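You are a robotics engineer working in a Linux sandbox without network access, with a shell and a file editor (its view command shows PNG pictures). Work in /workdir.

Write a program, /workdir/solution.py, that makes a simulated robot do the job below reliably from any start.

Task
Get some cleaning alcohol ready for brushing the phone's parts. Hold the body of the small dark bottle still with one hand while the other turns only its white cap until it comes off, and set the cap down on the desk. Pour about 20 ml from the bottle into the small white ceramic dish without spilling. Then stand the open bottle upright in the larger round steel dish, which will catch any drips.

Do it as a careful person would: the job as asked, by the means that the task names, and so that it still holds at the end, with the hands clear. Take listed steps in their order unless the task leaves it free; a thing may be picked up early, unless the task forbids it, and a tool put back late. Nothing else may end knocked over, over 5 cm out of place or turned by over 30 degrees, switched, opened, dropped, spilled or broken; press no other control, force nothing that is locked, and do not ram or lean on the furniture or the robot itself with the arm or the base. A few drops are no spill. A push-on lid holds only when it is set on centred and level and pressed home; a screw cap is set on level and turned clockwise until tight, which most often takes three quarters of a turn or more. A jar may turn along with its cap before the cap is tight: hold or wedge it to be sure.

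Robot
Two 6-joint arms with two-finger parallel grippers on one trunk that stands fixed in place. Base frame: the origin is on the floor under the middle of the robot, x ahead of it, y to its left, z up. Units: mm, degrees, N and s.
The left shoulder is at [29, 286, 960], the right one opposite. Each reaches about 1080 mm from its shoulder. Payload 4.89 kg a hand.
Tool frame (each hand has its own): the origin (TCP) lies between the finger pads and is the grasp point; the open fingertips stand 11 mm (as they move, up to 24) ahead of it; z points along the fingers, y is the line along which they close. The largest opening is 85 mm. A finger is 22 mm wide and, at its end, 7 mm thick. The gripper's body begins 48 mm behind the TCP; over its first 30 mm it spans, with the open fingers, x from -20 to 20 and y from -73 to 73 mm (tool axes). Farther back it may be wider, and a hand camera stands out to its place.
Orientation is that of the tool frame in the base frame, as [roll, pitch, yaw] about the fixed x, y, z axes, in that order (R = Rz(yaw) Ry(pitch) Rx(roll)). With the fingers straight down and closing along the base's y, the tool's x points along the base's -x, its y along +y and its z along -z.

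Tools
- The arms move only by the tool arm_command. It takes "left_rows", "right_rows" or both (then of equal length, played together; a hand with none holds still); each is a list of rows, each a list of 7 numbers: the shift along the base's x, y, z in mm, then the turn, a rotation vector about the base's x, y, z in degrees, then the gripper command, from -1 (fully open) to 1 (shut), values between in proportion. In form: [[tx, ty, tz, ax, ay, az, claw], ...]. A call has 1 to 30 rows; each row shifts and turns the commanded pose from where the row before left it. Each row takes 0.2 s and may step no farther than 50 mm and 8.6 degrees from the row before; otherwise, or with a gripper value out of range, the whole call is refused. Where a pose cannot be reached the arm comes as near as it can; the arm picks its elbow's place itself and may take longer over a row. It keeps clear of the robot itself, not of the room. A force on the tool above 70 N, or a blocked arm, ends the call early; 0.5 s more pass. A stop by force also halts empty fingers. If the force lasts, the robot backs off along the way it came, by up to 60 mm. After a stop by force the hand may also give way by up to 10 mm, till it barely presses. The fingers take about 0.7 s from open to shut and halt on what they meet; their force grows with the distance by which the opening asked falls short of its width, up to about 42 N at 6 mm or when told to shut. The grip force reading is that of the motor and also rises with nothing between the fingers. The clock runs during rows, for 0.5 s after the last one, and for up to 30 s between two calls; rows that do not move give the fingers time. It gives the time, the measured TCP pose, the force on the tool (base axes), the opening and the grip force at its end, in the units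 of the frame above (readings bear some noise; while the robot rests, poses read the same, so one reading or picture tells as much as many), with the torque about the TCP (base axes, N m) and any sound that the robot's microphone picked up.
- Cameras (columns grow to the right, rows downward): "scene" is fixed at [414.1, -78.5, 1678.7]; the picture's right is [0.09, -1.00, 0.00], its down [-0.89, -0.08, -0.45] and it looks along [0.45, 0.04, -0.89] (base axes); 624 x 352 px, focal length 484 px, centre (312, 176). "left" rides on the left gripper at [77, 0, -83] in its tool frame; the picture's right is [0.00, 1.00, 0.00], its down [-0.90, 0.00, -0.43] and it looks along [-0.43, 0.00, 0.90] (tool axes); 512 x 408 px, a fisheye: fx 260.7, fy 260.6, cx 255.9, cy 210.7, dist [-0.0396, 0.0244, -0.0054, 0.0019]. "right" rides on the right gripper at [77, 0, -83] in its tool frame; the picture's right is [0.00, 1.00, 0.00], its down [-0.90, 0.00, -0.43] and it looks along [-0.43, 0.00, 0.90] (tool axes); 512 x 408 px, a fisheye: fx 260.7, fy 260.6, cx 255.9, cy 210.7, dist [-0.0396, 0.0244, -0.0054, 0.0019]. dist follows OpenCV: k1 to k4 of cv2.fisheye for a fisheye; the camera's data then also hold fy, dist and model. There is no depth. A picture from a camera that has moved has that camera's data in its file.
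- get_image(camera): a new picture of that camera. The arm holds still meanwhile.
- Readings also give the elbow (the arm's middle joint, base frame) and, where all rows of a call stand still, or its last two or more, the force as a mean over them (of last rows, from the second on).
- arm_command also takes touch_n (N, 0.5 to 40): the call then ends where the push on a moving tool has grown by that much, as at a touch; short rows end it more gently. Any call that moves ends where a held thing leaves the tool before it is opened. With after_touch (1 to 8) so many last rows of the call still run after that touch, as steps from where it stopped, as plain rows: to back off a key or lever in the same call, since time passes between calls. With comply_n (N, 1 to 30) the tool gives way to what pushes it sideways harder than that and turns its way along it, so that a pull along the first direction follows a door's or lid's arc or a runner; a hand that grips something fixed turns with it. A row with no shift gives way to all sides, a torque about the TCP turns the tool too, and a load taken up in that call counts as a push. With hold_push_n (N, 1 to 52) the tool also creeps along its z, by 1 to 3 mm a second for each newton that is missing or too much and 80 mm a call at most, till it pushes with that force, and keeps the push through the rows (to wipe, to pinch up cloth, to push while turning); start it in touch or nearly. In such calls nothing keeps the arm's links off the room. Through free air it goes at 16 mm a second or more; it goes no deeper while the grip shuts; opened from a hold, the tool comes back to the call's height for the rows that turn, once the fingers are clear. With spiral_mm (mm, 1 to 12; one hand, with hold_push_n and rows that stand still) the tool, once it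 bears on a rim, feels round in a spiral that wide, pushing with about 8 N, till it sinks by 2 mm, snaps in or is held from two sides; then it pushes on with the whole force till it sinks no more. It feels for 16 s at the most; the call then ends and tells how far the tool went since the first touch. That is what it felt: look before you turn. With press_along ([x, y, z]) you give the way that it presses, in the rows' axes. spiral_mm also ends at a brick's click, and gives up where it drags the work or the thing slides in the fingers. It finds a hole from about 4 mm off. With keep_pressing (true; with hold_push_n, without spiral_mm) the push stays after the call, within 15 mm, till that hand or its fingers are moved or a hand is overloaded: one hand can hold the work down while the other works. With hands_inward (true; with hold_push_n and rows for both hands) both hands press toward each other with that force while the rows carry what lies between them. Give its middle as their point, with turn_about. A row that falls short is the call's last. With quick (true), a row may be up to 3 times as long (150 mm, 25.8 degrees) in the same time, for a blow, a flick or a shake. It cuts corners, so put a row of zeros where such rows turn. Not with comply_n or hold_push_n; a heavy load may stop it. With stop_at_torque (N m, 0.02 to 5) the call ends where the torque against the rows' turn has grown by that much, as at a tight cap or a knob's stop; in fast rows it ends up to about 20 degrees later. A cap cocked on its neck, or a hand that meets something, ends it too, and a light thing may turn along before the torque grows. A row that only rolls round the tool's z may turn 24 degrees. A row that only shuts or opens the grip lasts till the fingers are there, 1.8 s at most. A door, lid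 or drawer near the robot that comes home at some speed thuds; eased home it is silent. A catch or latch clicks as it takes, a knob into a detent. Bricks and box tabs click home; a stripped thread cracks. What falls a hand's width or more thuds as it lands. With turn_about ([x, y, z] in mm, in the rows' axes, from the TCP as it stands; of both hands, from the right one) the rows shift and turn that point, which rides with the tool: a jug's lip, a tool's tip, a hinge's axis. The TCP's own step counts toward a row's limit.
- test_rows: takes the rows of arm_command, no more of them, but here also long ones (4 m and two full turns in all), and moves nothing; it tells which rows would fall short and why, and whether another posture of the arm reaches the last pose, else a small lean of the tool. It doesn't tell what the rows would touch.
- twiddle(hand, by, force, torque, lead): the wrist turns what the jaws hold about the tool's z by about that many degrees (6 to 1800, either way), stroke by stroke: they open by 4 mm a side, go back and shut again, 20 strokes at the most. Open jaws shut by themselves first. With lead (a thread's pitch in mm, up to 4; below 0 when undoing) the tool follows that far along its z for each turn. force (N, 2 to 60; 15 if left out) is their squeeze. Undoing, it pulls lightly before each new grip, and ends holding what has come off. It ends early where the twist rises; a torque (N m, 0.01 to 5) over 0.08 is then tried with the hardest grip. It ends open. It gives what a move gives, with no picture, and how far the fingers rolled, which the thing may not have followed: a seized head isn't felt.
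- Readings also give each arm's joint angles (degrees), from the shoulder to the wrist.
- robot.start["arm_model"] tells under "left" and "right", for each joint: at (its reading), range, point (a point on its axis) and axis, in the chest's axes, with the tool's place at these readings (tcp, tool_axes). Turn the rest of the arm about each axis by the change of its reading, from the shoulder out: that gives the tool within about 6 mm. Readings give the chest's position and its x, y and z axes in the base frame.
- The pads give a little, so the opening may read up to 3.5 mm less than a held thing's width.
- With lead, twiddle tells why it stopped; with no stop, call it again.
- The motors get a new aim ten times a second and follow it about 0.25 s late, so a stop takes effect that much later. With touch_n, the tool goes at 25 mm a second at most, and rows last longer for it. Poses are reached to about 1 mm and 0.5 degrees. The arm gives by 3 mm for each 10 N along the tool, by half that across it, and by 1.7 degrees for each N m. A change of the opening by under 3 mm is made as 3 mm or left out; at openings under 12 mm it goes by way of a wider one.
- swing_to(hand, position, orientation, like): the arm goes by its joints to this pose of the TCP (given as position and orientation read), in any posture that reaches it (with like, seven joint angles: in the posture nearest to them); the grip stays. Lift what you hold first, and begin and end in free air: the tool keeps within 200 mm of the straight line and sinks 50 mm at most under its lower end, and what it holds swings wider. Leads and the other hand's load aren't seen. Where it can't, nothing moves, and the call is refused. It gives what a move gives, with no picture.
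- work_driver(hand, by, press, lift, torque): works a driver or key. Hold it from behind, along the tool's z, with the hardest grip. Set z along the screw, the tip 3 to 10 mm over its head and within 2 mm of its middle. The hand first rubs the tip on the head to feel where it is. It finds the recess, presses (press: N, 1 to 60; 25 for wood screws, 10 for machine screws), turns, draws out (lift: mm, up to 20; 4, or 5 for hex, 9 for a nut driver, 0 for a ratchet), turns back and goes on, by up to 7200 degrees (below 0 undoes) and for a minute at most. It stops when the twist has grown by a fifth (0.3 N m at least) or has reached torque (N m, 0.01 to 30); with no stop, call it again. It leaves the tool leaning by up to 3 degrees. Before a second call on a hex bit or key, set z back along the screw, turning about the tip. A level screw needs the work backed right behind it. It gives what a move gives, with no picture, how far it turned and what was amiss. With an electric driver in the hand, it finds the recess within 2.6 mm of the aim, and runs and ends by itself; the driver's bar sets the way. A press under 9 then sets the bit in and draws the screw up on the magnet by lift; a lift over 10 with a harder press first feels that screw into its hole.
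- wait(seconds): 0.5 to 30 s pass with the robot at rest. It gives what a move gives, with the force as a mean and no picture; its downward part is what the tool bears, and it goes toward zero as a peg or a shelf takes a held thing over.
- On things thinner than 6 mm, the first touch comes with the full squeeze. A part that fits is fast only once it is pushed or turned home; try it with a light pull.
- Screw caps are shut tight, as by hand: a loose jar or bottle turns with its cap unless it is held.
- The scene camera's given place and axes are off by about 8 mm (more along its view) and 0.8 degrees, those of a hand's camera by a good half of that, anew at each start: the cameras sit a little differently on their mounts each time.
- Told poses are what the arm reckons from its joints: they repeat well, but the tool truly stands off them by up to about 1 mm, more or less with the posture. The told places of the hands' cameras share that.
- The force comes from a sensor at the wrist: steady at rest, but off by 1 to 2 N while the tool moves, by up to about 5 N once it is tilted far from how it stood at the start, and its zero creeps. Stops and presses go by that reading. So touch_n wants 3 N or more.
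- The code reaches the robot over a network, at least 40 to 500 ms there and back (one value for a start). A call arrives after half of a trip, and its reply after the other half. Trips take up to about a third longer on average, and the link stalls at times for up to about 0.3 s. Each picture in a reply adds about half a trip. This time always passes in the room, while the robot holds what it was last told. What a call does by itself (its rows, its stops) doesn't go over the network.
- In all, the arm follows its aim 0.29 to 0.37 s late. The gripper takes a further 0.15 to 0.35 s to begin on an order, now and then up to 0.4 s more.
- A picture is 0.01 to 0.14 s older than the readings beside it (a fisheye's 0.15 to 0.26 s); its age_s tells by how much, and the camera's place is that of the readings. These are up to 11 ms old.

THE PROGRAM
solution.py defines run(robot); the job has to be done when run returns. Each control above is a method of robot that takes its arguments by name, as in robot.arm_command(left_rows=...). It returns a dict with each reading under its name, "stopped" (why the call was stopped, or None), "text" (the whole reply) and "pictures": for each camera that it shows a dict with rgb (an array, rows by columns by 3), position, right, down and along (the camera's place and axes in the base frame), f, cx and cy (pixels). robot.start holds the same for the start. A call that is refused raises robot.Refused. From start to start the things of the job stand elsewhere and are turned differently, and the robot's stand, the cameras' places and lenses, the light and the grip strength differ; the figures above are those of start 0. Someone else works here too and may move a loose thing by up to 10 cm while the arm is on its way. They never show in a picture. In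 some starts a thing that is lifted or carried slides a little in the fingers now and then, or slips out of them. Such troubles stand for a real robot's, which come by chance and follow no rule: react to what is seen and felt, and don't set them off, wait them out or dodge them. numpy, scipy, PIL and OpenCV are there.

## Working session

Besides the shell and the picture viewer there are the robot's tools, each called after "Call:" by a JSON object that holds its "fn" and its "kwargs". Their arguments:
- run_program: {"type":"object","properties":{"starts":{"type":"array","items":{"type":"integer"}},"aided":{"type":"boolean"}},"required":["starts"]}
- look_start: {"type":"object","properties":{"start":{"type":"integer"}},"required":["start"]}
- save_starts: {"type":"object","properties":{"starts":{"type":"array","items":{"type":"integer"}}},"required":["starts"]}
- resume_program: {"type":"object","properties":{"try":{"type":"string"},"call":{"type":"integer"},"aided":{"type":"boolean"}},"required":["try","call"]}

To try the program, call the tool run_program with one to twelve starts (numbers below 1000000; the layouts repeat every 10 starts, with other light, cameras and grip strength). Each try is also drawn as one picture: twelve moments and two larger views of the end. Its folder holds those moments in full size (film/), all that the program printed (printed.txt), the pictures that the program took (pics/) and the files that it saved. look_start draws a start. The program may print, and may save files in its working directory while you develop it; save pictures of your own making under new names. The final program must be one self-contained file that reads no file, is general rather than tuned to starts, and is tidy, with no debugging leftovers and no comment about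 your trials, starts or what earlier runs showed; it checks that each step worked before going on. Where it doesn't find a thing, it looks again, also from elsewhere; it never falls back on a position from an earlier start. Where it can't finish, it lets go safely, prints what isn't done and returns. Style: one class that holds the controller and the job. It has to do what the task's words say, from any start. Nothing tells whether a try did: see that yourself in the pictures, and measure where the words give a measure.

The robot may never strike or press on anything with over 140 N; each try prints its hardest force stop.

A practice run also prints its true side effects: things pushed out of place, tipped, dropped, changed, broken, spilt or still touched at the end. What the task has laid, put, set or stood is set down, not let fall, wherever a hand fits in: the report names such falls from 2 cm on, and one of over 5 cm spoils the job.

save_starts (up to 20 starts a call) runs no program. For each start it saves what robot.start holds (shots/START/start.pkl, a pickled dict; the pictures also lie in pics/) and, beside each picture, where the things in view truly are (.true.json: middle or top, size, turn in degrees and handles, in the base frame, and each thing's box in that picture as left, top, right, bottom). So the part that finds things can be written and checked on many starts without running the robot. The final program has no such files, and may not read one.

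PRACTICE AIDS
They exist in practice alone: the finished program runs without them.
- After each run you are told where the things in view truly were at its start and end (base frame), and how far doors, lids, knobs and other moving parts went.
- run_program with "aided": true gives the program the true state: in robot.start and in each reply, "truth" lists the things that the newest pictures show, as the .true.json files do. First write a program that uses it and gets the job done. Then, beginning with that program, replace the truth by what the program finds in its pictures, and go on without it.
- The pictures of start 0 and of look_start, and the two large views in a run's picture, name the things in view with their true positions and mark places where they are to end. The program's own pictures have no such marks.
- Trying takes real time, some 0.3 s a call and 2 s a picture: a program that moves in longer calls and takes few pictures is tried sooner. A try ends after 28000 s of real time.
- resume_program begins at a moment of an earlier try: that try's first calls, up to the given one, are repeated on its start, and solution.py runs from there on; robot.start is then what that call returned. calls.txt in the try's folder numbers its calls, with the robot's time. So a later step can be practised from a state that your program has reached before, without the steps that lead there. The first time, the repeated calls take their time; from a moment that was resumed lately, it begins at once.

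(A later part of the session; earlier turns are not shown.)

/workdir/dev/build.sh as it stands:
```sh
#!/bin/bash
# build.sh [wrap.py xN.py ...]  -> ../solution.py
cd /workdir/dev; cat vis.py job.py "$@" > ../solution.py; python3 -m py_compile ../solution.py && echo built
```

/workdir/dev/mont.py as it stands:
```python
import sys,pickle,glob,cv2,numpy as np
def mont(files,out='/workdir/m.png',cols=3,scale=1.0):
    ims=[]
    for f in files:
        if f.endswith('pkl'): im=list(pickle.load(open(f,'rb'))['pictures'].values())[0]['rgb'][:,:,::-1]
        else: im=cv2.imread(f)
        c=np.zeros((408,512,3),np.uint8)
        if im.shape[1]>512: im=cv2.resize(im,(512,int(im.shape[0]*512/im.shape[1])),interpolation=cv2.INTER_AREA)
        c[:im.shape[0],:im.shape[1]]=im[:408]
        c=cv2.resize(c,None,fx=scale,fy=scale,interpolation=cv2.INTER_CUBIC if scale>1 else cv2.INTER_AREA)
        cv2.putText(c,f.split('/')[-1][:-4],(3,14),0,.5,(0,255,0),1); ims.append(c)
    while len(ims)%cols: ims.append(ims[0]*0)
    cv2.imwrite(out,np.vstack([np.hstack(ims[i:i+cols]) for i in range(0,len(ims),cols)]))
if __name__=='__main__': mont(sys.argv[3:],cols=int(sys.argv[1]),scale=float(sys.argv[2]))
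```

Call:
{"fn": "run_program", "kwargs": {"starts": [144,146,150,153,152,155,157,159], "aided": true}}

```text
start 144: the program ran to its end; ended at 268 s after 176 calls; force stops 0; side effects: none; picture: runs/024_start144/film.png
truly, at the start (base frame, mm): alcohol bottle middle [818.0, -46.0, 806.0], turned -2.0 degrees; small wash dish middle [837.0, -354.0, 765.0], turned 84.0 degrees; steel parts dish middle [810.0, 191.0, 771.0], turned -72.0 degrees; bottle cap middle [818.0, -46.0, 857.0], turned -2.0 degrees
truly, at the end (base frame, mm): alcohol bottle middle [799.0, 184.0, 820.0], turned 25.0 degrees; small wash dish middle [837.0, -354.0, 765.0], turned 84.0 degrees; steel parts dish middle [810.0, 191.0, 771.0], turned -72.0 degrees; bottle cap middle [811.0, 320.0, 759.0], turned 177.0 degrees; new phone battery middle [850.0, -600.0, 753.0], turned -78.0 degrees
truly, parts that move: curved tweezers leg turns from 0 (shut) to 6 (open) degrees: -0 at the start, -0 to -0 on the way, -0 at the end; screwdriver swivel turns from 0 (shut) to 360 (open) degrees: 0 at the start, 0 to 0 on the way, 0 at the end; long volume key slides from 0 (shut) to 1 (open) mm: -0 at the start, -0 to -0 on the way, -0 at the end; straight tweezers leg turns from 0 (shut) to 8 (open) degrees: -0 at the start, -0 to -0 on the way, -0 at the end; phone power key slides from 0 (shut) to 1 (open) mm: -0 at the start, -0 to -0 on the way, -0 at the end; charger switch slides from 0 (shut) to 14 (open) mm: 0 at the start, 0 to 0 on the way, 0 at the end; broad tweezers leg turns from 0 (shut) to 4 (open) degrees: -0 at the start, -0 to -0 on the way, -0 at the end
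By the level in the bottle, 20.5 ml are poured.
Trouble in standing the bottle in the steel dish: the bottle has slid too far in the fingers
The open bottle stands in the steel dish.

start 146: the program ran to its end; ended at 282 s after 149 calls; force stops 0; side effects: none; picture: runs/024_start146/film.png
truly, at the start (base frame, mm): alcohol bottle middle [826.0, -62.0, 806.0], turned -102.0 degrees; small wash dish middle [796.0, -291.0, 765.0], turned -112.0 degrees; steel parts dish middle [774.0, 224.0, 771.0], turned 7.0 degrees; bottle cap middle [826.0, -62.0, 857.0], turned -102.0 degrees; metal spudger middle [931.0, -280.0, 754.0], turned -158.0 degrees
truly, at the end (base frame, mm): alcohol bottle middle [767.0, 221.0, 820.0], turned -86.0 degrees; small wash dish middle [796.0, -291.0, 765.0], turned -112.0 degrees; steel parts dish middle [774.0, 224.0, 771.0], turned 7.0 degrees; new phone battery middle [800.0, -650.0, 753.0], turned -78.0 degrees; curved tweezers middle [921.0, -330.0, 758.0], turned 138.0 degrees; curved tweezers leg middle [930.0, -329.0, 756.0], turned to -0.0 degrees (shut 0.0, open 6.0); metal spudger middle [931.0, -280.0, 754.0], turned -158.0 degrees
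truly, parts that move: curved tweezers leg turns from 0 (shut) to 6 (open) degrees: -0 at the start, -0 to -0 on the way, -0 at the end; charger switch slides from 0 (shut) to 14 (open) mm: 0 at the start, 0 to 0 on the way, 0 at the end; screwdriver swivel turns from 0 (shut) to 360 (open) degrees: 0 at the start, 0 to 0 on the way, 0 at the end; phone power key slides from 0 (shut) to 1 (open) mm: -0 at the start, -0 to -0 on the way, -0 at the end; straight tweezers leg turns from 0 (shut) to 8 (open) degrees: -0 at the start, -0 to -0 on the way, -0 at the end; long volume key slides from 0 (shut) to 1 (open) mm: -0 at the start, -0 to -0 on the way, -0 at the end; broad tweezers leg turns from 0 (shut) to 4 (open) degrees: -0 at the start, -0 to -0 on the way, -0 at the end
By the level in the bottle, 20.5 ml are poured.
The open bottle stands in the steel dish.

start 150: the program ran to its end; ended at 295 s after 159 calls; force stops 0; side effects: none; picture: runs/024_start150/film.png
truly, at the start (base frame, mm): alcohol bottle middle [841.0, -53.0, 806.0], turned 113.0 degrees; small wash dish middle [782.0, -264.0, 765.0], turned -15.0 degrees; steel parts dish middle [825.0, 181.0, 771.0], turned 18.0 degrees; bottle cap middle [841.0, -53.0, 857.0], turned 113.0 degrees
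truly, at the end (base frame, mm): alcohol bottle middle [820.0, 186.0, 820.0], turned 126.0 degrees; small wash dish middle [782.0, -264.0, 765.0], turned -15.0 degrees; steel parts dish middle [830.0, 182.0, 771.0], turned 22.0 degrees
truly, parts that move: curved tweezers leg turns from 0 (shut) to 6 (open) degrees: -0 at the start, -0 to -0 on the way, -0 at the end; screwdriver swivel turns from 0 (shut) to 360 (open) degrees: 0 at the start, 0 to 0 on the way, 0 at the end; long volume key slides from 0 (shut) to 1 (open) mm: -0 at the start, -0 to -0 on the way, -0 at the end; charger switch slides from 0 (shut) to 14 (open) mm: 0 at the start, 0 to 0 on the way, 0 at the end; phone power key slides from 0 (shut) to 1 (open) mm: -0 at the start, -0 to -0 on the way, -0 at the end
By the level in the bottle, 19.4 ml are poured.
Trouble in standing the bottle in the steel dish: the bottle has to go beyond the right arm
The open bottle stands in the steel dish.

start 153: the program ran to its end; ended at 249 s after 130 calls; force stops 0; side effects: none; picture: runs/024_start153/film.png
truly, at the start (base frame, mm): alcohol bottle middle [841.0, -153.0, 806.0], turned -39.0 degrees; small wash dish middle [858.0, -343.0, 765.0], turned 96.0 degrees; steel parts dish middle [871.0, 64.0, 771.0], turned 112.0 degrees; bottle cap middle [841.0, -153.0, 857.0], turned -39.0 degrees
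truly, at the end (base frame, mm): alcohol bottle middle [858.0, 57.0, 820.0], turned -26.0 degrees; small wash dish middle [858.0, -343.0, 765.0], turned 96.0 degrees; steel parts dish middle [871.0, 64.0, 771.0], turned 112.0 degrees; bottle cap middle [870.0, 187.0, 759.0], turned 145.0 degrees
truly, parts that move: curved tweezers leg turns from 0 (shut) to 6 (open) degrees: -0 at the start, -0 to -0 on the way, -0 at the end; screwdriver swivel turns from 0 (shut) to 360 (open) degrees: 0 at the start, 0 to 0 on the way, 0 at the end; straight tweezers leg turns from 0 (shut) to 8 (open) degrees: -0 at the start, -0 to -0 on the way, -0 at the end; long volume key slides from 0 (shut) to 1 (open) mm: -0 at the start, -0 to -0 on the way, -0 at the end; phone power key slides from 0 (shut) to 1 (open) mm: -0 at the start, -0 to -0 on the way, -0 at the end; charger switch slides from 0 (shut) to 14 (open) mm: 0 at the start, 0 to 0 on the way, 0 at the end; broad tweezers leg turns from 0 (shut) to 4 (open) degrees: -0 at the start, -0 to -0 on the way, -0 at the end
By the level in the bottle, 21.4 ml are poured.
The open bottle stands in the steel dish.

start 152: the program ran to its end; ended at 328 s after 177 calls; force stops 0; side effects: none; picture: runs/024_start152/film.png
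truly, at the start (base frame, mm): alcohol bottle middle [762.0, -42.0, 806.0], turned -130.0 degrees; small wash dish middle [826.0, -213.0, 765.0], turned 60.0 degrees; steel parts dish middle [819.0, 242.0, 771.0], turned -75.0 degrees; bottle cap middle [762.0, -42.0, 857.0], turned -130.0 degrees; metal spudger middle [981.0, -280.0, 754.0], turned -158.0 degrees; blue double brush middle [988.0, -253.0, 759.0], turned -63.0 degrees; curved tweezers middle [971.0, -330.0, 758.0], turned 138.0 degrees; opened phone middle [962.0, -107.0, 753.0], turned -82.0 degrees; curved tweezers leg middle [980.0, -329.0, 756.0], turned to -0.0 degrees (shut 0.0, open 6.0)
truly, at the end (base frame, mm): alcohol bottle middle [811.0, 238.0, 820.0], turned -124.0 degrees; small wash dish middle [826.0, -213.0, 765.0], turned 60.0 degrees; steel parts dish middle [819.0, 242.0, 771.0], turned -75.0 degrees; bottle cap middle [811.0, 115.0, 759.0], turned 49.0 degrees; new phone battery middle [850.0, -650.0, 753.0], turned -78.0 degrees
truly, parts that move: curved tweezers leg turns from 0 (shut) to 6 (open) degrees: -0 at the start, -0 to -0 on the way, -0 at the end; screwdriver swivel turns from 0 (shut) to 360 (open) degrees: 0 at the start, 0 to 0 on the way, 0 at the end; long volume key slides from 0 (shut) to 1 (open) mm: -0 at the start, -0 to -0 on the way, -0 at the end; phone power key slides from 0 (shut) to 1 (open) mm: -0 at the start, -0 to -0 on the way, -0 at the end
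Trouble in pouring 20 ml into the ceramic dish: the bottle has slid too far in the fingers
By the level in the bottle, 20.2 ml are poured.
Trouble in standing the bottle in the steel dish: the bottle has slid too far in the fingers
The open bottle stands in the steel dish.

start 155: the program ran to its end; ended at 229 s after 137 calls; force stops 0; side effects: none; picture: runs/024_start155/film.png
truly, at the start (base frame, mm): alcohol bottle middle [820.0, 22.0, 806.0], turned -78.0 degrees; small wash dish middle [751.0, -277.0, 765.0], turned 71.0 degrees; steel parts dish middle [776.0, 228.0, 771.0], turned 84.0 degrees; bottle cap middle [820.0, 22.0, 857.0], turned -78.0 degrees; metal spudger middle [931.0, -330.0, 754.0], turned -158.0 degrees; opened phone middle [912.0, -157.0, 753.0], turned -82.0 degrees; blue double brush middle [938.0, -303.0, 759.0], turned -63.0 degrees; curved tweezers middle [921.0, -380.0, 758.0], turned 138.0 degrees; curved tweezers leg middle [930.0, -379.0, 756.0], turned to -0.0 degrees (shut 0.0, open 6.0)
truly, at the end (base frame, mm): alcohol bottle middle [772.0, 218.0, 820.0], turned -65.0 degrees; small wash dish middle [751.0, -277.0, 765.0], turned 71.0 degrees; steel parts dish middle [776.0, 228.0, 771.0], turned 84.0 degrees; bottle cap middle [736.0, 104.0, 759.0], turned 102.0 degrees; curved tweezers middle [921.0, -380.0, 758.0], turned 138.0 degrees; curved tweezers leg middle [930.0, -379.0, 756.0], turned to -0.0 degrees (shut 0.0, open 6.0); customer phone middle [810.0, 660.0, 754.0], turned -78.0 degrees; metal spudger middle [931.0, -330.0, 754.0], turned -158.0 degrees; charger switch middle [925.0, -549.0, 770.0], slid to 0.0 (shut 0.0, open 14.0); blue double brush middle [938.0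, -303.0, 759.0], turned -63.0 degrees
truly, parts that move: curved tweezers leg turns from 0 (shut) to 6 (open) degrees: -0 at the start, -0 to -0 on the way, -0 at the end; charger switch slides from 0 (shut) to 14 (open) mm: 0 at the start, 0 to 0 on the way, 0 at the end; screwdriver swivel turns from 0 (shut) to 360 (open) degrees: 0 at the start, 0 to 0 on the way, 0 at the end; long volume key slides from 0 (shut) to 1 (open) mm: -0 at the start, -0 to -0 on the way, -0 at the end; phone power key slides from 0 (shut) to 1 (open) mm: -0 at the start, -0 to -0 on the way, -0 at the end; straight tweezers leg turns from 0 (shut) to 8 (open) degrees: -0 at the start, -0 to -0 on the way, -0 at the end
By the level in the bottle, 20.5 ml are poured.
The open bottle stands in the steel dish.

start 157: the program ran to its end; ended at 316 s after 201 calls; force stops 0; side effects: none; picture: runs/024_start157/film.png
truly, at the start (base frame, mm): alcohol bottle middle [902.0, 218.0, 806.0], turned 113.0 degrees; small wash dish middle [882.0, -239.0, 765.0], turned 100.0 degrees; steel parts dish middle [866.0, 340.0, 771.0], turned 82.0 degrees; bottle cap middle [902.0, 218.0, 857.0], turned 113.0 degrees
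truly, at the end (base frame, mm): alcohol bottle middle [860.0, 339.0, 820.0], turned 122.0 degrees; small wash dish middle [882.0, -239.0, 765.0], turned 100.0 degrees; steel parts dish middle [866.0, 340.0, 771.0], turned 82.0 degrees; bottle cap middle [864.0, 184.0, 759.0], turned -70.0 degrees
truly, parts that move: screwdriver swivel turns from 0 (shut) to 360 (open) degrees: 0 at the start, 0 to 0 on the way, 0 at the end; long volume key slides from 0 (shut) to 1 (open) mm: -0 at the start, -0 to -0 on the way, -0 at the end; phone power key slides from 0 (shut) to 1 (open) mm: -0 at the start, -0 to -0 on the way, -0 at the end; curved tweezers leg turns from 0 (shut) to 6 (open) degrees: -0 at the start, -0 to -0 on the way, -0 at the end; straight tweezers leg turns from 0 (shut) to 8 (open) degrees: -0 at the start, -0 to -0 on the way, -0 at the end; charger switch slides from 0 (shut) to 14 (open) mm: 0 at the start, 0 to 0 on the way, 0 at the end; broad tweezers leg turns from 0 (shut) to 4 (open) degrees: -0 at the start, -0 to -0 on the way, -0 at the end
By the level in the bottle, 18.2 ml are poured.
The open bottle stands in the steel dish.

start 159: the program ran to its end; ended at 250 s after 131 calls; force stops 0; side effects: none; picture: runs/024_start159/film.png
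truly, at the start (base frame, mm): alcohol bottle middle [843.0, 27.0, 806.0], turned -67.0 degrees; small wash dish middle [778.0, -215.0, 765.0], turned -108.0 degrees; steel parts dish middle [817.0, 234.0, 771.0], turned -93.0 degrees; bottle cap middle [843.0, 27.0, 857.0], turned -67.0 degrees; metal spudger middle [981.0, -330.0, 754.0], turned -158.0 degrees; curved tweezers middle [971.0, -380.0, 758.0], turned 138.0 degrees; curved tweezers leg middle [980.0, -379.0, 756.0], turned to -0.0 degrees (shut 0.0, open 6.0); blue double brush middle [988.0, -303.0, 759.0], turned -63.0 degrees; opened phone middle [962.0, -157.0, 753.0], turned -82.0 degrees
truly, at the end (base frame, mm): alcohol bottle middle [808.0, 227.0, 820.0], turned -64.0 degrees; small wash dish middle [778.0, -215.0, 765.0], turned -108.0 degrees; steel parts dish middle [817.0, 234.0, 771.0], turned -93.0 degrees
truly, parts that move: curved tweezers leg turns from 0 (shut) to 6 (open) degrees: -0 at the start, -0 to -0 on the way, -0 at the end; screwdriver swivel turns from 0 (shut) to 360 (open) degrees: 0 at the start, 0 to 0 on the way, 0 at the end; long volume key slides from 0 (shut) to 1 (open) mm: -0 at the start, -0 to -0 on the way, -0 at the end; phone power key slides from 0 (shut) to 1 (open) mm: -0 at the start, -0 to -0 on the way, -0 at the end
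By the level in the bottle, 18.5 ml are poured.
The open bottle stands in the steel dish.
```

```bash
cd /workdir; cp dev/final_clean.py solution.py; for d in runs/024_*; do echo "== $d $(grep 'NUDGE' $d/log.txt)"; grep -v "scrap board" $d/log.txt | grep -A7 "watch_dish/stow" | grep -A2 "look v.* stow mount" | grep "steel" | cut -c1-120; done; grep "MOVED steel" runs/024_*/log.txt; grep -v "scrap board\|held \|TEXT" runs/024_start150/log.txt | grep -A45 "NUDGE steel" | cut -c1-150; python3 dev/mont.py 3 1.0 $(ls runs/024_start1{44,46,53}/v*_l_stow.pkl | head -6)
```

```text
== runs/024_start144 NUDGE steel [ 76.  -18.8]
== runs/024_start146 NUDGE steel [-48.8  47.6]
== runs/024_start150 NUDGE steel [85.9 12.4]
== runs/024_start152 NUDGE steel [-54.3 -83. ]
== runs/024_start153 NUDGE steel [-17.2 -20.3]
== runs/024_start155 NUDGE steel [-40.2  76.9]
== runs/024_start157 NUDGE steel [-62.4  63.9]
== runs/024_start159 NUDGE steel [-69.1  42.9]
runs/024_start150/log.txt:MOVED steel parts dish [825.0, 181.0, 771.0] [830.0, 182.0, 771.0] call 126 t 240.7
NUDGE steel [85.9 12.4]
#101 t195 move/_carry arm_c r [823.9  33.8 864. ] [-179.5  -79.6   38.9] F [ 4.3 -1.5  0.4] o 34.4 39.4 q [ 16  52   0  72  22 -67  -4]  
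#102 t198 move/carry arm_c r [864.7 113.9 864.1] [-178.5  -79.6   31.6] F [ 3.  -1.2  0.9] o 34.4 39.8 q [ 23  62   0  52  13 -80  -2]  
 look v029 right carry mount [ 0.9 -5.1  1.9]
   fit steel [894.2 180.9] 0.07 err [69.2 -0.1]
   locate steel 1 [835.4 245.4] 0.21 err [10.4 64.4]
LET GO Traceback (most recent call last):
  File "solution.py", line 1142, in stow
    self.carry(lambda: spot)
    ~~~~~~~~~~^^^^^^^^^^^^^^
  File "solution.py", line 1238, in _carry
    _ca(s, goal, watch)
    ~~~^^^^^^^^^^^^^^^^
  File "solution.py", line 841, in carry
    raise RuntimeError(f'the bottle has to go beyond the {hand} arm')
RuntimeError: the bottle has to go beyond the right arm

#105 t202 move/put_bottle_aside arm_c r [849.   80.4 865. ] [-178.5  -79.6   30.7] F [ 3.4 -0.4  1. ] o 34.4 39.6 q [ 21  57   0  61  18 -79  -2]  
 look v030 right put_bottle_aside mount [ 0.9 -5.1  1.9]
#108 t206 stand_bottle/put_bottle_aside arm_c r [848.8  81.8 822. ] [-178.5  -79.6   30.7] F [ 3.3 -1.2  1.2] o 34.4 39.8 q [ 21  60   0  62  21 -79  
 look v031 right stand_bottle mount [ 0.9 -5.1  1.9]
#111 t210 move/stand_bottle arm_c r [848.6  81.6 819.7] [-178.5  -79.6   30.7] F [ 3.  -1.   1.4] o 34.4 39.8 q [ 21  60   0  62  22 -79  -2]  
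#112 t212 lower/stand_bottle arm_c r [848.7  81.6 808.6] [-178.7  -79.6   30.9] F [ 3.3 -1.   1.9] o 34.4 38.8 q [ 22  61   0  62  22 -79  -2] stopped
#113 t214 release_bottle/stand_bottle arm_c r [848.7  81.6 808.6] [-178.7  -79.6   30.9] F [ 3.1 -0.9  1.2] o 45.3 0.1 q [ 22  61   0  62  22 -79  -2]
#114 t216 release_bottle/stand_bottle arm_c r [848.7  81.6 808.6] [-178.7  -79.6   30.9] F [ 3.  -0.9  1.1] o 85.2 0.0 q [ 22  61   0  62  22 -79  -2]
#115 t218 move/back_away arm_c r [756.4  23.4 845.1] [-178.7  -79.6   30.9] F [ 3.2 -0.8  1.3] o 85.2 0.0 q [ 19  46   0  87  33 -77  -2]  
#116 t222 move/travel arm_c r [ 588.6 -399.5 1019.8] [179.3 -55.1   0.5] F [-0.7  0.   1.4] o 85.2 0.1 q [-20   0   0 112 -15 -74 -12]  
#117 t223 move/travel arm_c l [ 589.8  400.1 1019.7] [-180.    -0.1  179.8] F [ 0.2 -0.5  0.2] o 40.3 0.1 q [-12   6   0 102 108  90 -13]  
#118 t227 grasp/take_bottle swing l [ 589.8  400.1 1020.1] [-179.9  -55.2    0. ] F [ 0.3 -1.  -0.1] o 40.3 0.2 q [-20   0   0 112 -15 -73 -12]  
#119 t230 grasp/take_bottle arm_c l [ 589.9  399.9 1019.6] [179.9 -55.    0.3] F [ 0.5 -0.6 -0.3] o 85.2 0.1 q [-20   0   0 112 -15 -74 -12]  
#120 t233 move/travel arm_c l [735.5 130.2 862.7] [-179.   -79.8  -24.3] F [-0.3 -1.8  1.2] o 85.2 0.2 q [  8  36   0 105  40 -74  -3]  
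 look v032 left take_bottle mount [-5.3  1.8 10.2]
   fit bottle [848.6  83.8] 0.75 err [-0.4  0.8]
#123 t237 move/grasp arm_c l [803.9 103.1 816.2] [-179.   -79.7  -24.3] F [-0.5 -1.6  0.9] o 85.2 0.1 q [  9  47   0  91  38 -76  -3]  
 look v033 left take_bottle mount [-5.3  1.6 10.2]
   fit bottle [848.5  83.9] 0.80 err [-0.5  0.9]
MOVED steel parts dish [825.0, 181.0, 771.0] [830.0, 182.0, 771.0] call 126 t 240.7
#126 t241 move/grasp arm_c l [849.8  84.2 807.3] [-179.2  -79.6  -23.9] F [-2.1 -1.3  1.2] o 85.2 0.1 q [ 10  53   0  80  32 -78  -2]  
 look v034 left take_bottle mount [-5.2  1.9 10.2]
   fit bottle [848.  84.] 0.54 err [-1.  1.]
#129 t245 grasp/take_bottle arm_c l [849.5  84.2 807.5] [-179.4  -79.7  -23.9] F [-1.4 -2.8  1.2] o 34.4 39.6 q [ 10  53   0  81  33 -77  -2]  
 look v035 left grasp mount [-5.2  1.9 10.2]
#132 t251 move/carry arm_c l [850.3  84.6 862.5] [-178.7  -79.     8.5] F [-0.4 -1.1 -1.2] o 34.4 40.3 q [  22   54    0   67   18 -122    7]  
 look v036 left carry mount [-5.2  1.9 10.2]
   fit steel [891.9 179.2] 0.22 err [61.9 -2.8]
   locate steel 1 [831.1 182.6] 0.49 err [1.1 0.6]ls: cannot access 'runs/024_start144/v*_l_stow.pkl': No such file or directory
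ls: cannot access 'runs/024_start146/v*_l_stow.pkl': No such file or directory
ls: cannot access 'runs/024_start153/v*_l_stow.pkl': No such file or directory
Traceback (most recent call last):
  File "/workdir/dev/mont.py", line 14, in <module>
    if __name__=='__main__': mont(sys.argv[3:],cols=int(sys.argv[1]),scale=float(sys.argv[2]))
                             ~~~~^^^^^^^^^^^^^^^^^^^^^^^^^^^^^^^^^^^^^^^^^^^^^^^^^^^^^^^^^^^^^
  File "/workdir/dev/mont.py", line 13, in mont
    cv2.imwrite(out,np.vstack([np.hstack(ims[i:i+cols]) for i in range(0,len(ims),cols)]))
                    ~~~~~~~~~^^^^^^^^^^^^^^^^^^^^^^^^^^^^^^^^^^^^^^^^^^^^^^^^^^^^^^^^^^^^
ValueError: need at least one array to concatenate
```

View /workdir/m.png

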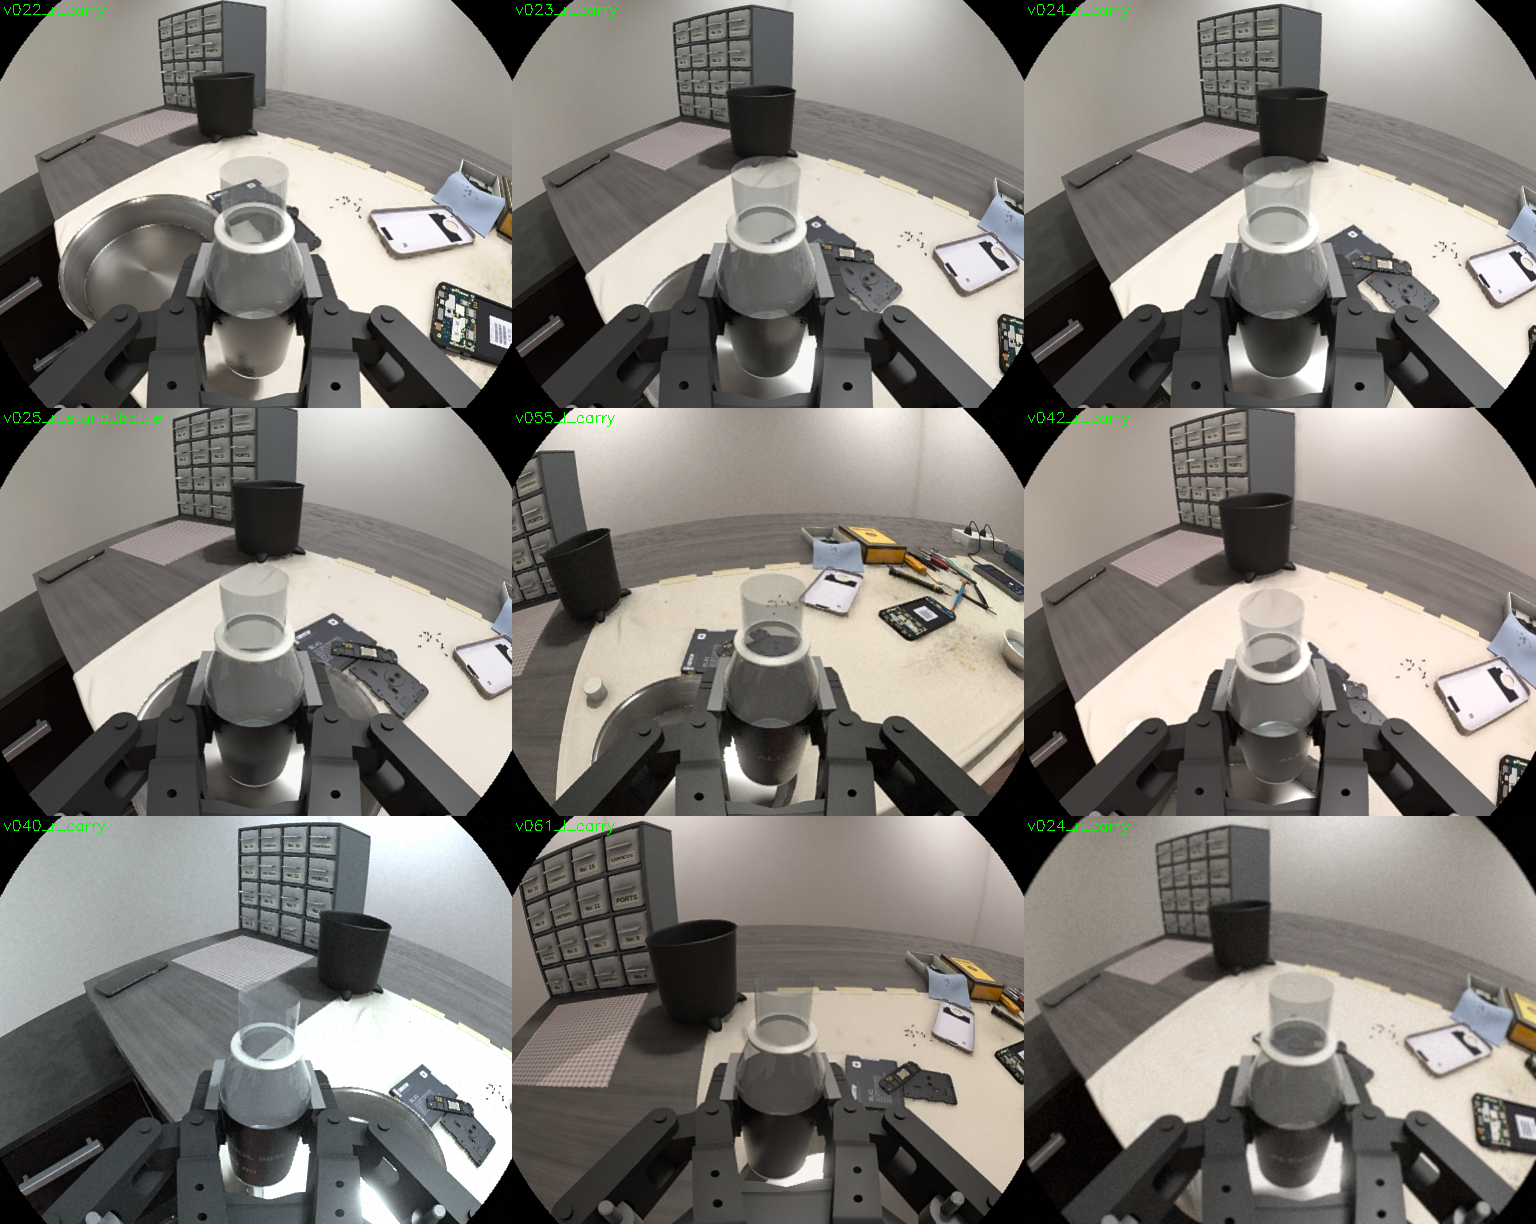

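```bash
cd /workdir; for d in runs/024_*; do echo "== $d $(grep 'NUDGE' $d/log.txt)"; grep -v "scrap board" $d/log.txt | grep -A2 "look v.* _watch mount" | grep "steel\|look" | cut -c1-120; done; python3 dev/mont.py 3 1.0 $(ls runs/024_start1{44,46,53}/v*_l__watch.pkl | head -6)
```

```text
== runs/024_start144 NUDGE steel [ 76.  -18.8]
 look v034 left _watch mount [-1.6  1.7 -7.2]
   fit steel [894.2 174.2] 0.14 err [ 84.2 -16.8]
   locate steel 1 [813.  190.9] 0.74 err [ 3.  -0.1]
 look v046 left _watch mount [-1.4  1.6 -7.3]
   fit steel [812. 189.] 0.65 err [ 2. -2.]
== runs/024_start146 NUDGE steel [-48.8  47.6]
 look v036 left _watch mount [  1.8  -1.6 -12.6]
   fit steel [725.  265.1] 0.18 err [-49.   41.1]
   locate steel 1 [775.4 225.8] 0.70 err [1.4 1.8]
 look v038 left _watch mount [  1.7  -1.6 -13.1]
   fit steel [775. 228.] 0.67 err [1. 4.]
== runs/024_start150 NUDGE steel [85.9 12.4]
 look v040 right _watch mount [ 0.9 -5.1  1.9]
   fit steel [829.8 178.4] 0.69 err [-0.2 -3.6]
== runs/024_start152 NUDGE steel [-54.3 -83. ]
 look v042 left _watch mount [-0.2  1.7 -4.8]
   fit steel [754.6 158.9] 0.13 err [-64.4 -83.1]
   locate steel 1 [818.2 243.1] 0.79 err [-0.8  1.1]
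 look v045 left _watch mount [ 0.   1.6 -4.5]
   fit steel [818.  244.8] 0.70 err [-1.   2.8]
== runs/024_start153 NUDGE steel [-17.2 -20.3]
 look v031 left _watch mount [ 1.4  7.9 -2.5]
   fit steel [844.2  40.9] 0.28 err [-26.8 -23.1]
   locate steel 1 [866.9  61.4] 0.61 err [-4.1 -2.6]
 look v033 left _watch mount [ 1.4  8.  -2.4]
   fit steel [866.5  60.5] 0.67 err [-4.5 -3.5]
== runs/024_start155 NUDGE steel [-40.2  76.9]
 look v034 left _watch mount [-1.6  4.2  1.1]
   fit steel [733.7 295.4] 0.15 err [-42.3  67.4]
   locate steel 1 [779.5 224.5] 0.62 err [ 3.5 -3.5]
 look v036 left _watch mount [-1.9  4.   1.3]
   fit steel [776.4 228. ] 0.68 err [0.4 0. ]
== runs/024_start157 NUDGE steel [-62.4  63.9]
 look v048 right _watch mount [ 5.6 -3.7 -5.5]
   fit steel [808.7 389.2] 0.19 err [-57.3  49.2]
   locate steel 1 [868.2 337.8] 0.68 err [ 2.2 -2.2]
 look v050 right _watch mount [ 5.6 -3.7 -5.5]
   fit steel [869.2 337.8] 0.54 err [ 3.2 -2.2]
== runs/024_start159 NUDGE steel [-69.1  42.9]
 look v031 left _watch mount [-0.3  5.4  1.2]
   fit steel [760.3 262.5] 0.23 err [-56.7  28.5]
   locate steel 1 [814.9 232.4] 0.67 err [-2.1 -1.6]
 look v033 left _watch mount [-0.   5.5  1.6]
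   fit steel [815.4 230.8] 0.69 err [-1.6 -3.2]
```

View /workdir/m.png

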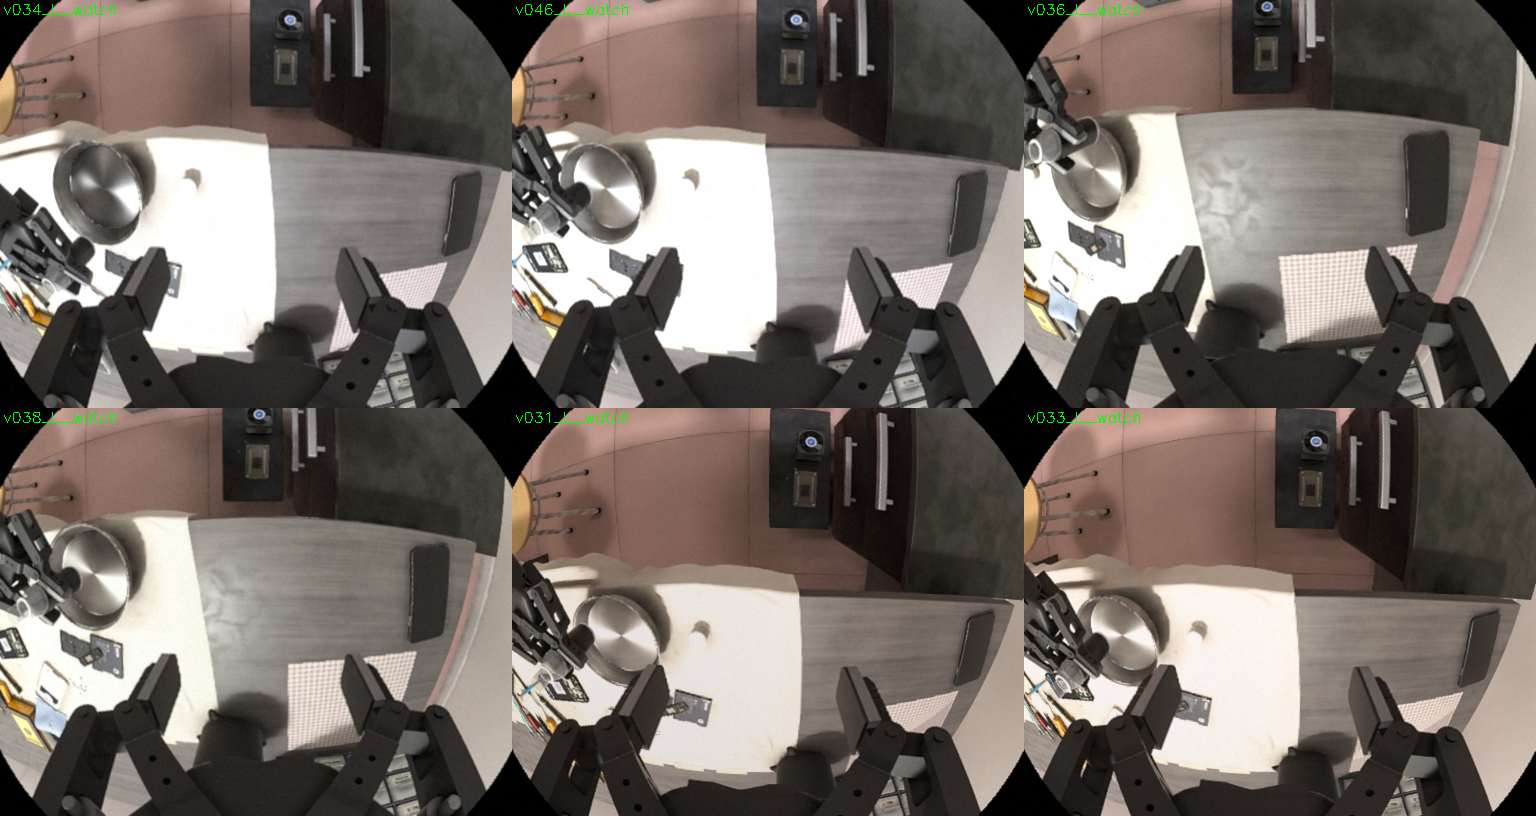

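```bash
cd /workdir/dev; ./build.sh; cp ../solution.py final_clean2.py; diff final_clean.py ../solution.py; awk 'length>120' ../solution.py; grep -c "^class " ../solution.py; grep -nE "open\(|pickle|truth|imwrite|TODO|debug|trial|NUDGE'" ../solution.py
```

```text
built
51a52,54
> # Corners of a hull round a gripper that holds the bottle (tool axes).
> HAND_OUTLINE = np.array([(x * i, y * j, z) for x, y, z in ((12, 27, 22), (20, 55, -50), (40, 45, -160))
>                          for i in (1, -1) for j in (1, -1)], float)
79a83
> SHUN_MM = 70.0                                      # how far to keep from where a setting down was blocked
87a92,93
> # Where a free hand looks at the steel dish from: position (y is from the dish), heading and pitch.
> WATCH = {'left': ((780, 230, 970), 180, 90), 'right': ((740, -300, 960), 70, 25)}
534c540
<         for action in (self.clear_left_hand, self.put_bottle_aside, self.park_both):
---
>         for action in (self.clear_left_hand, self.park_both, self.put_bottle_aside, self.park_both):
625,627c631,638
<             self.room[span(desk_grid(MAP_STEP), start) < 40] = 0
<             self.move(hand, (start + 10 * UP, axes), step=10)
<             raise RuntimeError(f'the {hand} hand found no level place to set down on')
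---
>             self.shun(hand)
> 
>     def shun(self, hand):
>         """Rise clear of whatever is in the way of setting down, and keep off that place from now on."""
>         position, axes = self.pose(hand)
>         self.room[span(desk_grid(MAP_STEP), position) < SHUN_MM] = 0
>         self.move(hand, (position + 60 * UP, axes), step=10)
>         raise RuntimeError(f'the {hand} hand found no level place to set down on')
697a709,712
>         self.mask_bottle(view)
>         return view
> 
>     def mask_bottle(self, view):
699c714
<         ring = spokes(np.arange(0, 360, 30.0)) @ view['tool'][:, [1, 2, 0]].T
---
>         ring = spokes(np.arange(0, 360, 30.0)) @ self.pose(self.holder)[1][:, [1, 2, 0]].T
702d716
<         return view
847c861,862
<             self.move(hand, self.holding(spot + 12 * UP, heading), step=5, twist=2, touch_n=6)
---
>             if self.follow(hand, [self.holding(spot + 12 * UP, heading)], step=5, twist=2, touch_n=6):
>                 self.shun(hand)
1106a1122,1133
>     def watch_dish(self):
>         """The carrying hand hides the steel dish from its own camera, so the free hand looks at it."""
>         hand = OTHER[self.holder]
>         (x, aside, z), heading, pitch = WATCH[hand]
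>         self.grip(hand, OPEN_MM)
>         self.travel(hand, np.array([x, self.place['steel'][1] + aside, z]), tool_axes(heading, pitch))
>         view = self.look(hand)
>         self.mask_bottle(view)
>         position, axes = self.pose(self.holder)
>         blank_out(view, view['clear'], position + HAND_OUTLINE @ axes.T)
>         self.refind('steel', view)
> 
1108c1135
<         """Look at the dish from beside it, where the fingers do not hide it, and stand the bottle in it."""
---
>         """Find the dish from beside it, bring the bottle over it, make sure it is still there, and set down."""
1110a1138
>         self.park(OTHER[hand], 'top' if hand == 'right' else 'side')
1112,1115c1140,1147
<         spot = self.stow_spot(hand)
<         self.carry(lambda: spot)
<         if span(spot, self.stow_spot(hand)) > 20:
<             raise RuntimeError('the steel dish has been moved')
---
>         for _ in range(3):
>             spot = self.stow_spot(hand)
>             self.carry(lambda: spot)
>             self.watch_dish()
>             if span(spot, self.stow_spot(hand)) < 20:
>                 break
>         else:
>             raise RuntimeError('the steel dish does not stay in its place')
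1
```

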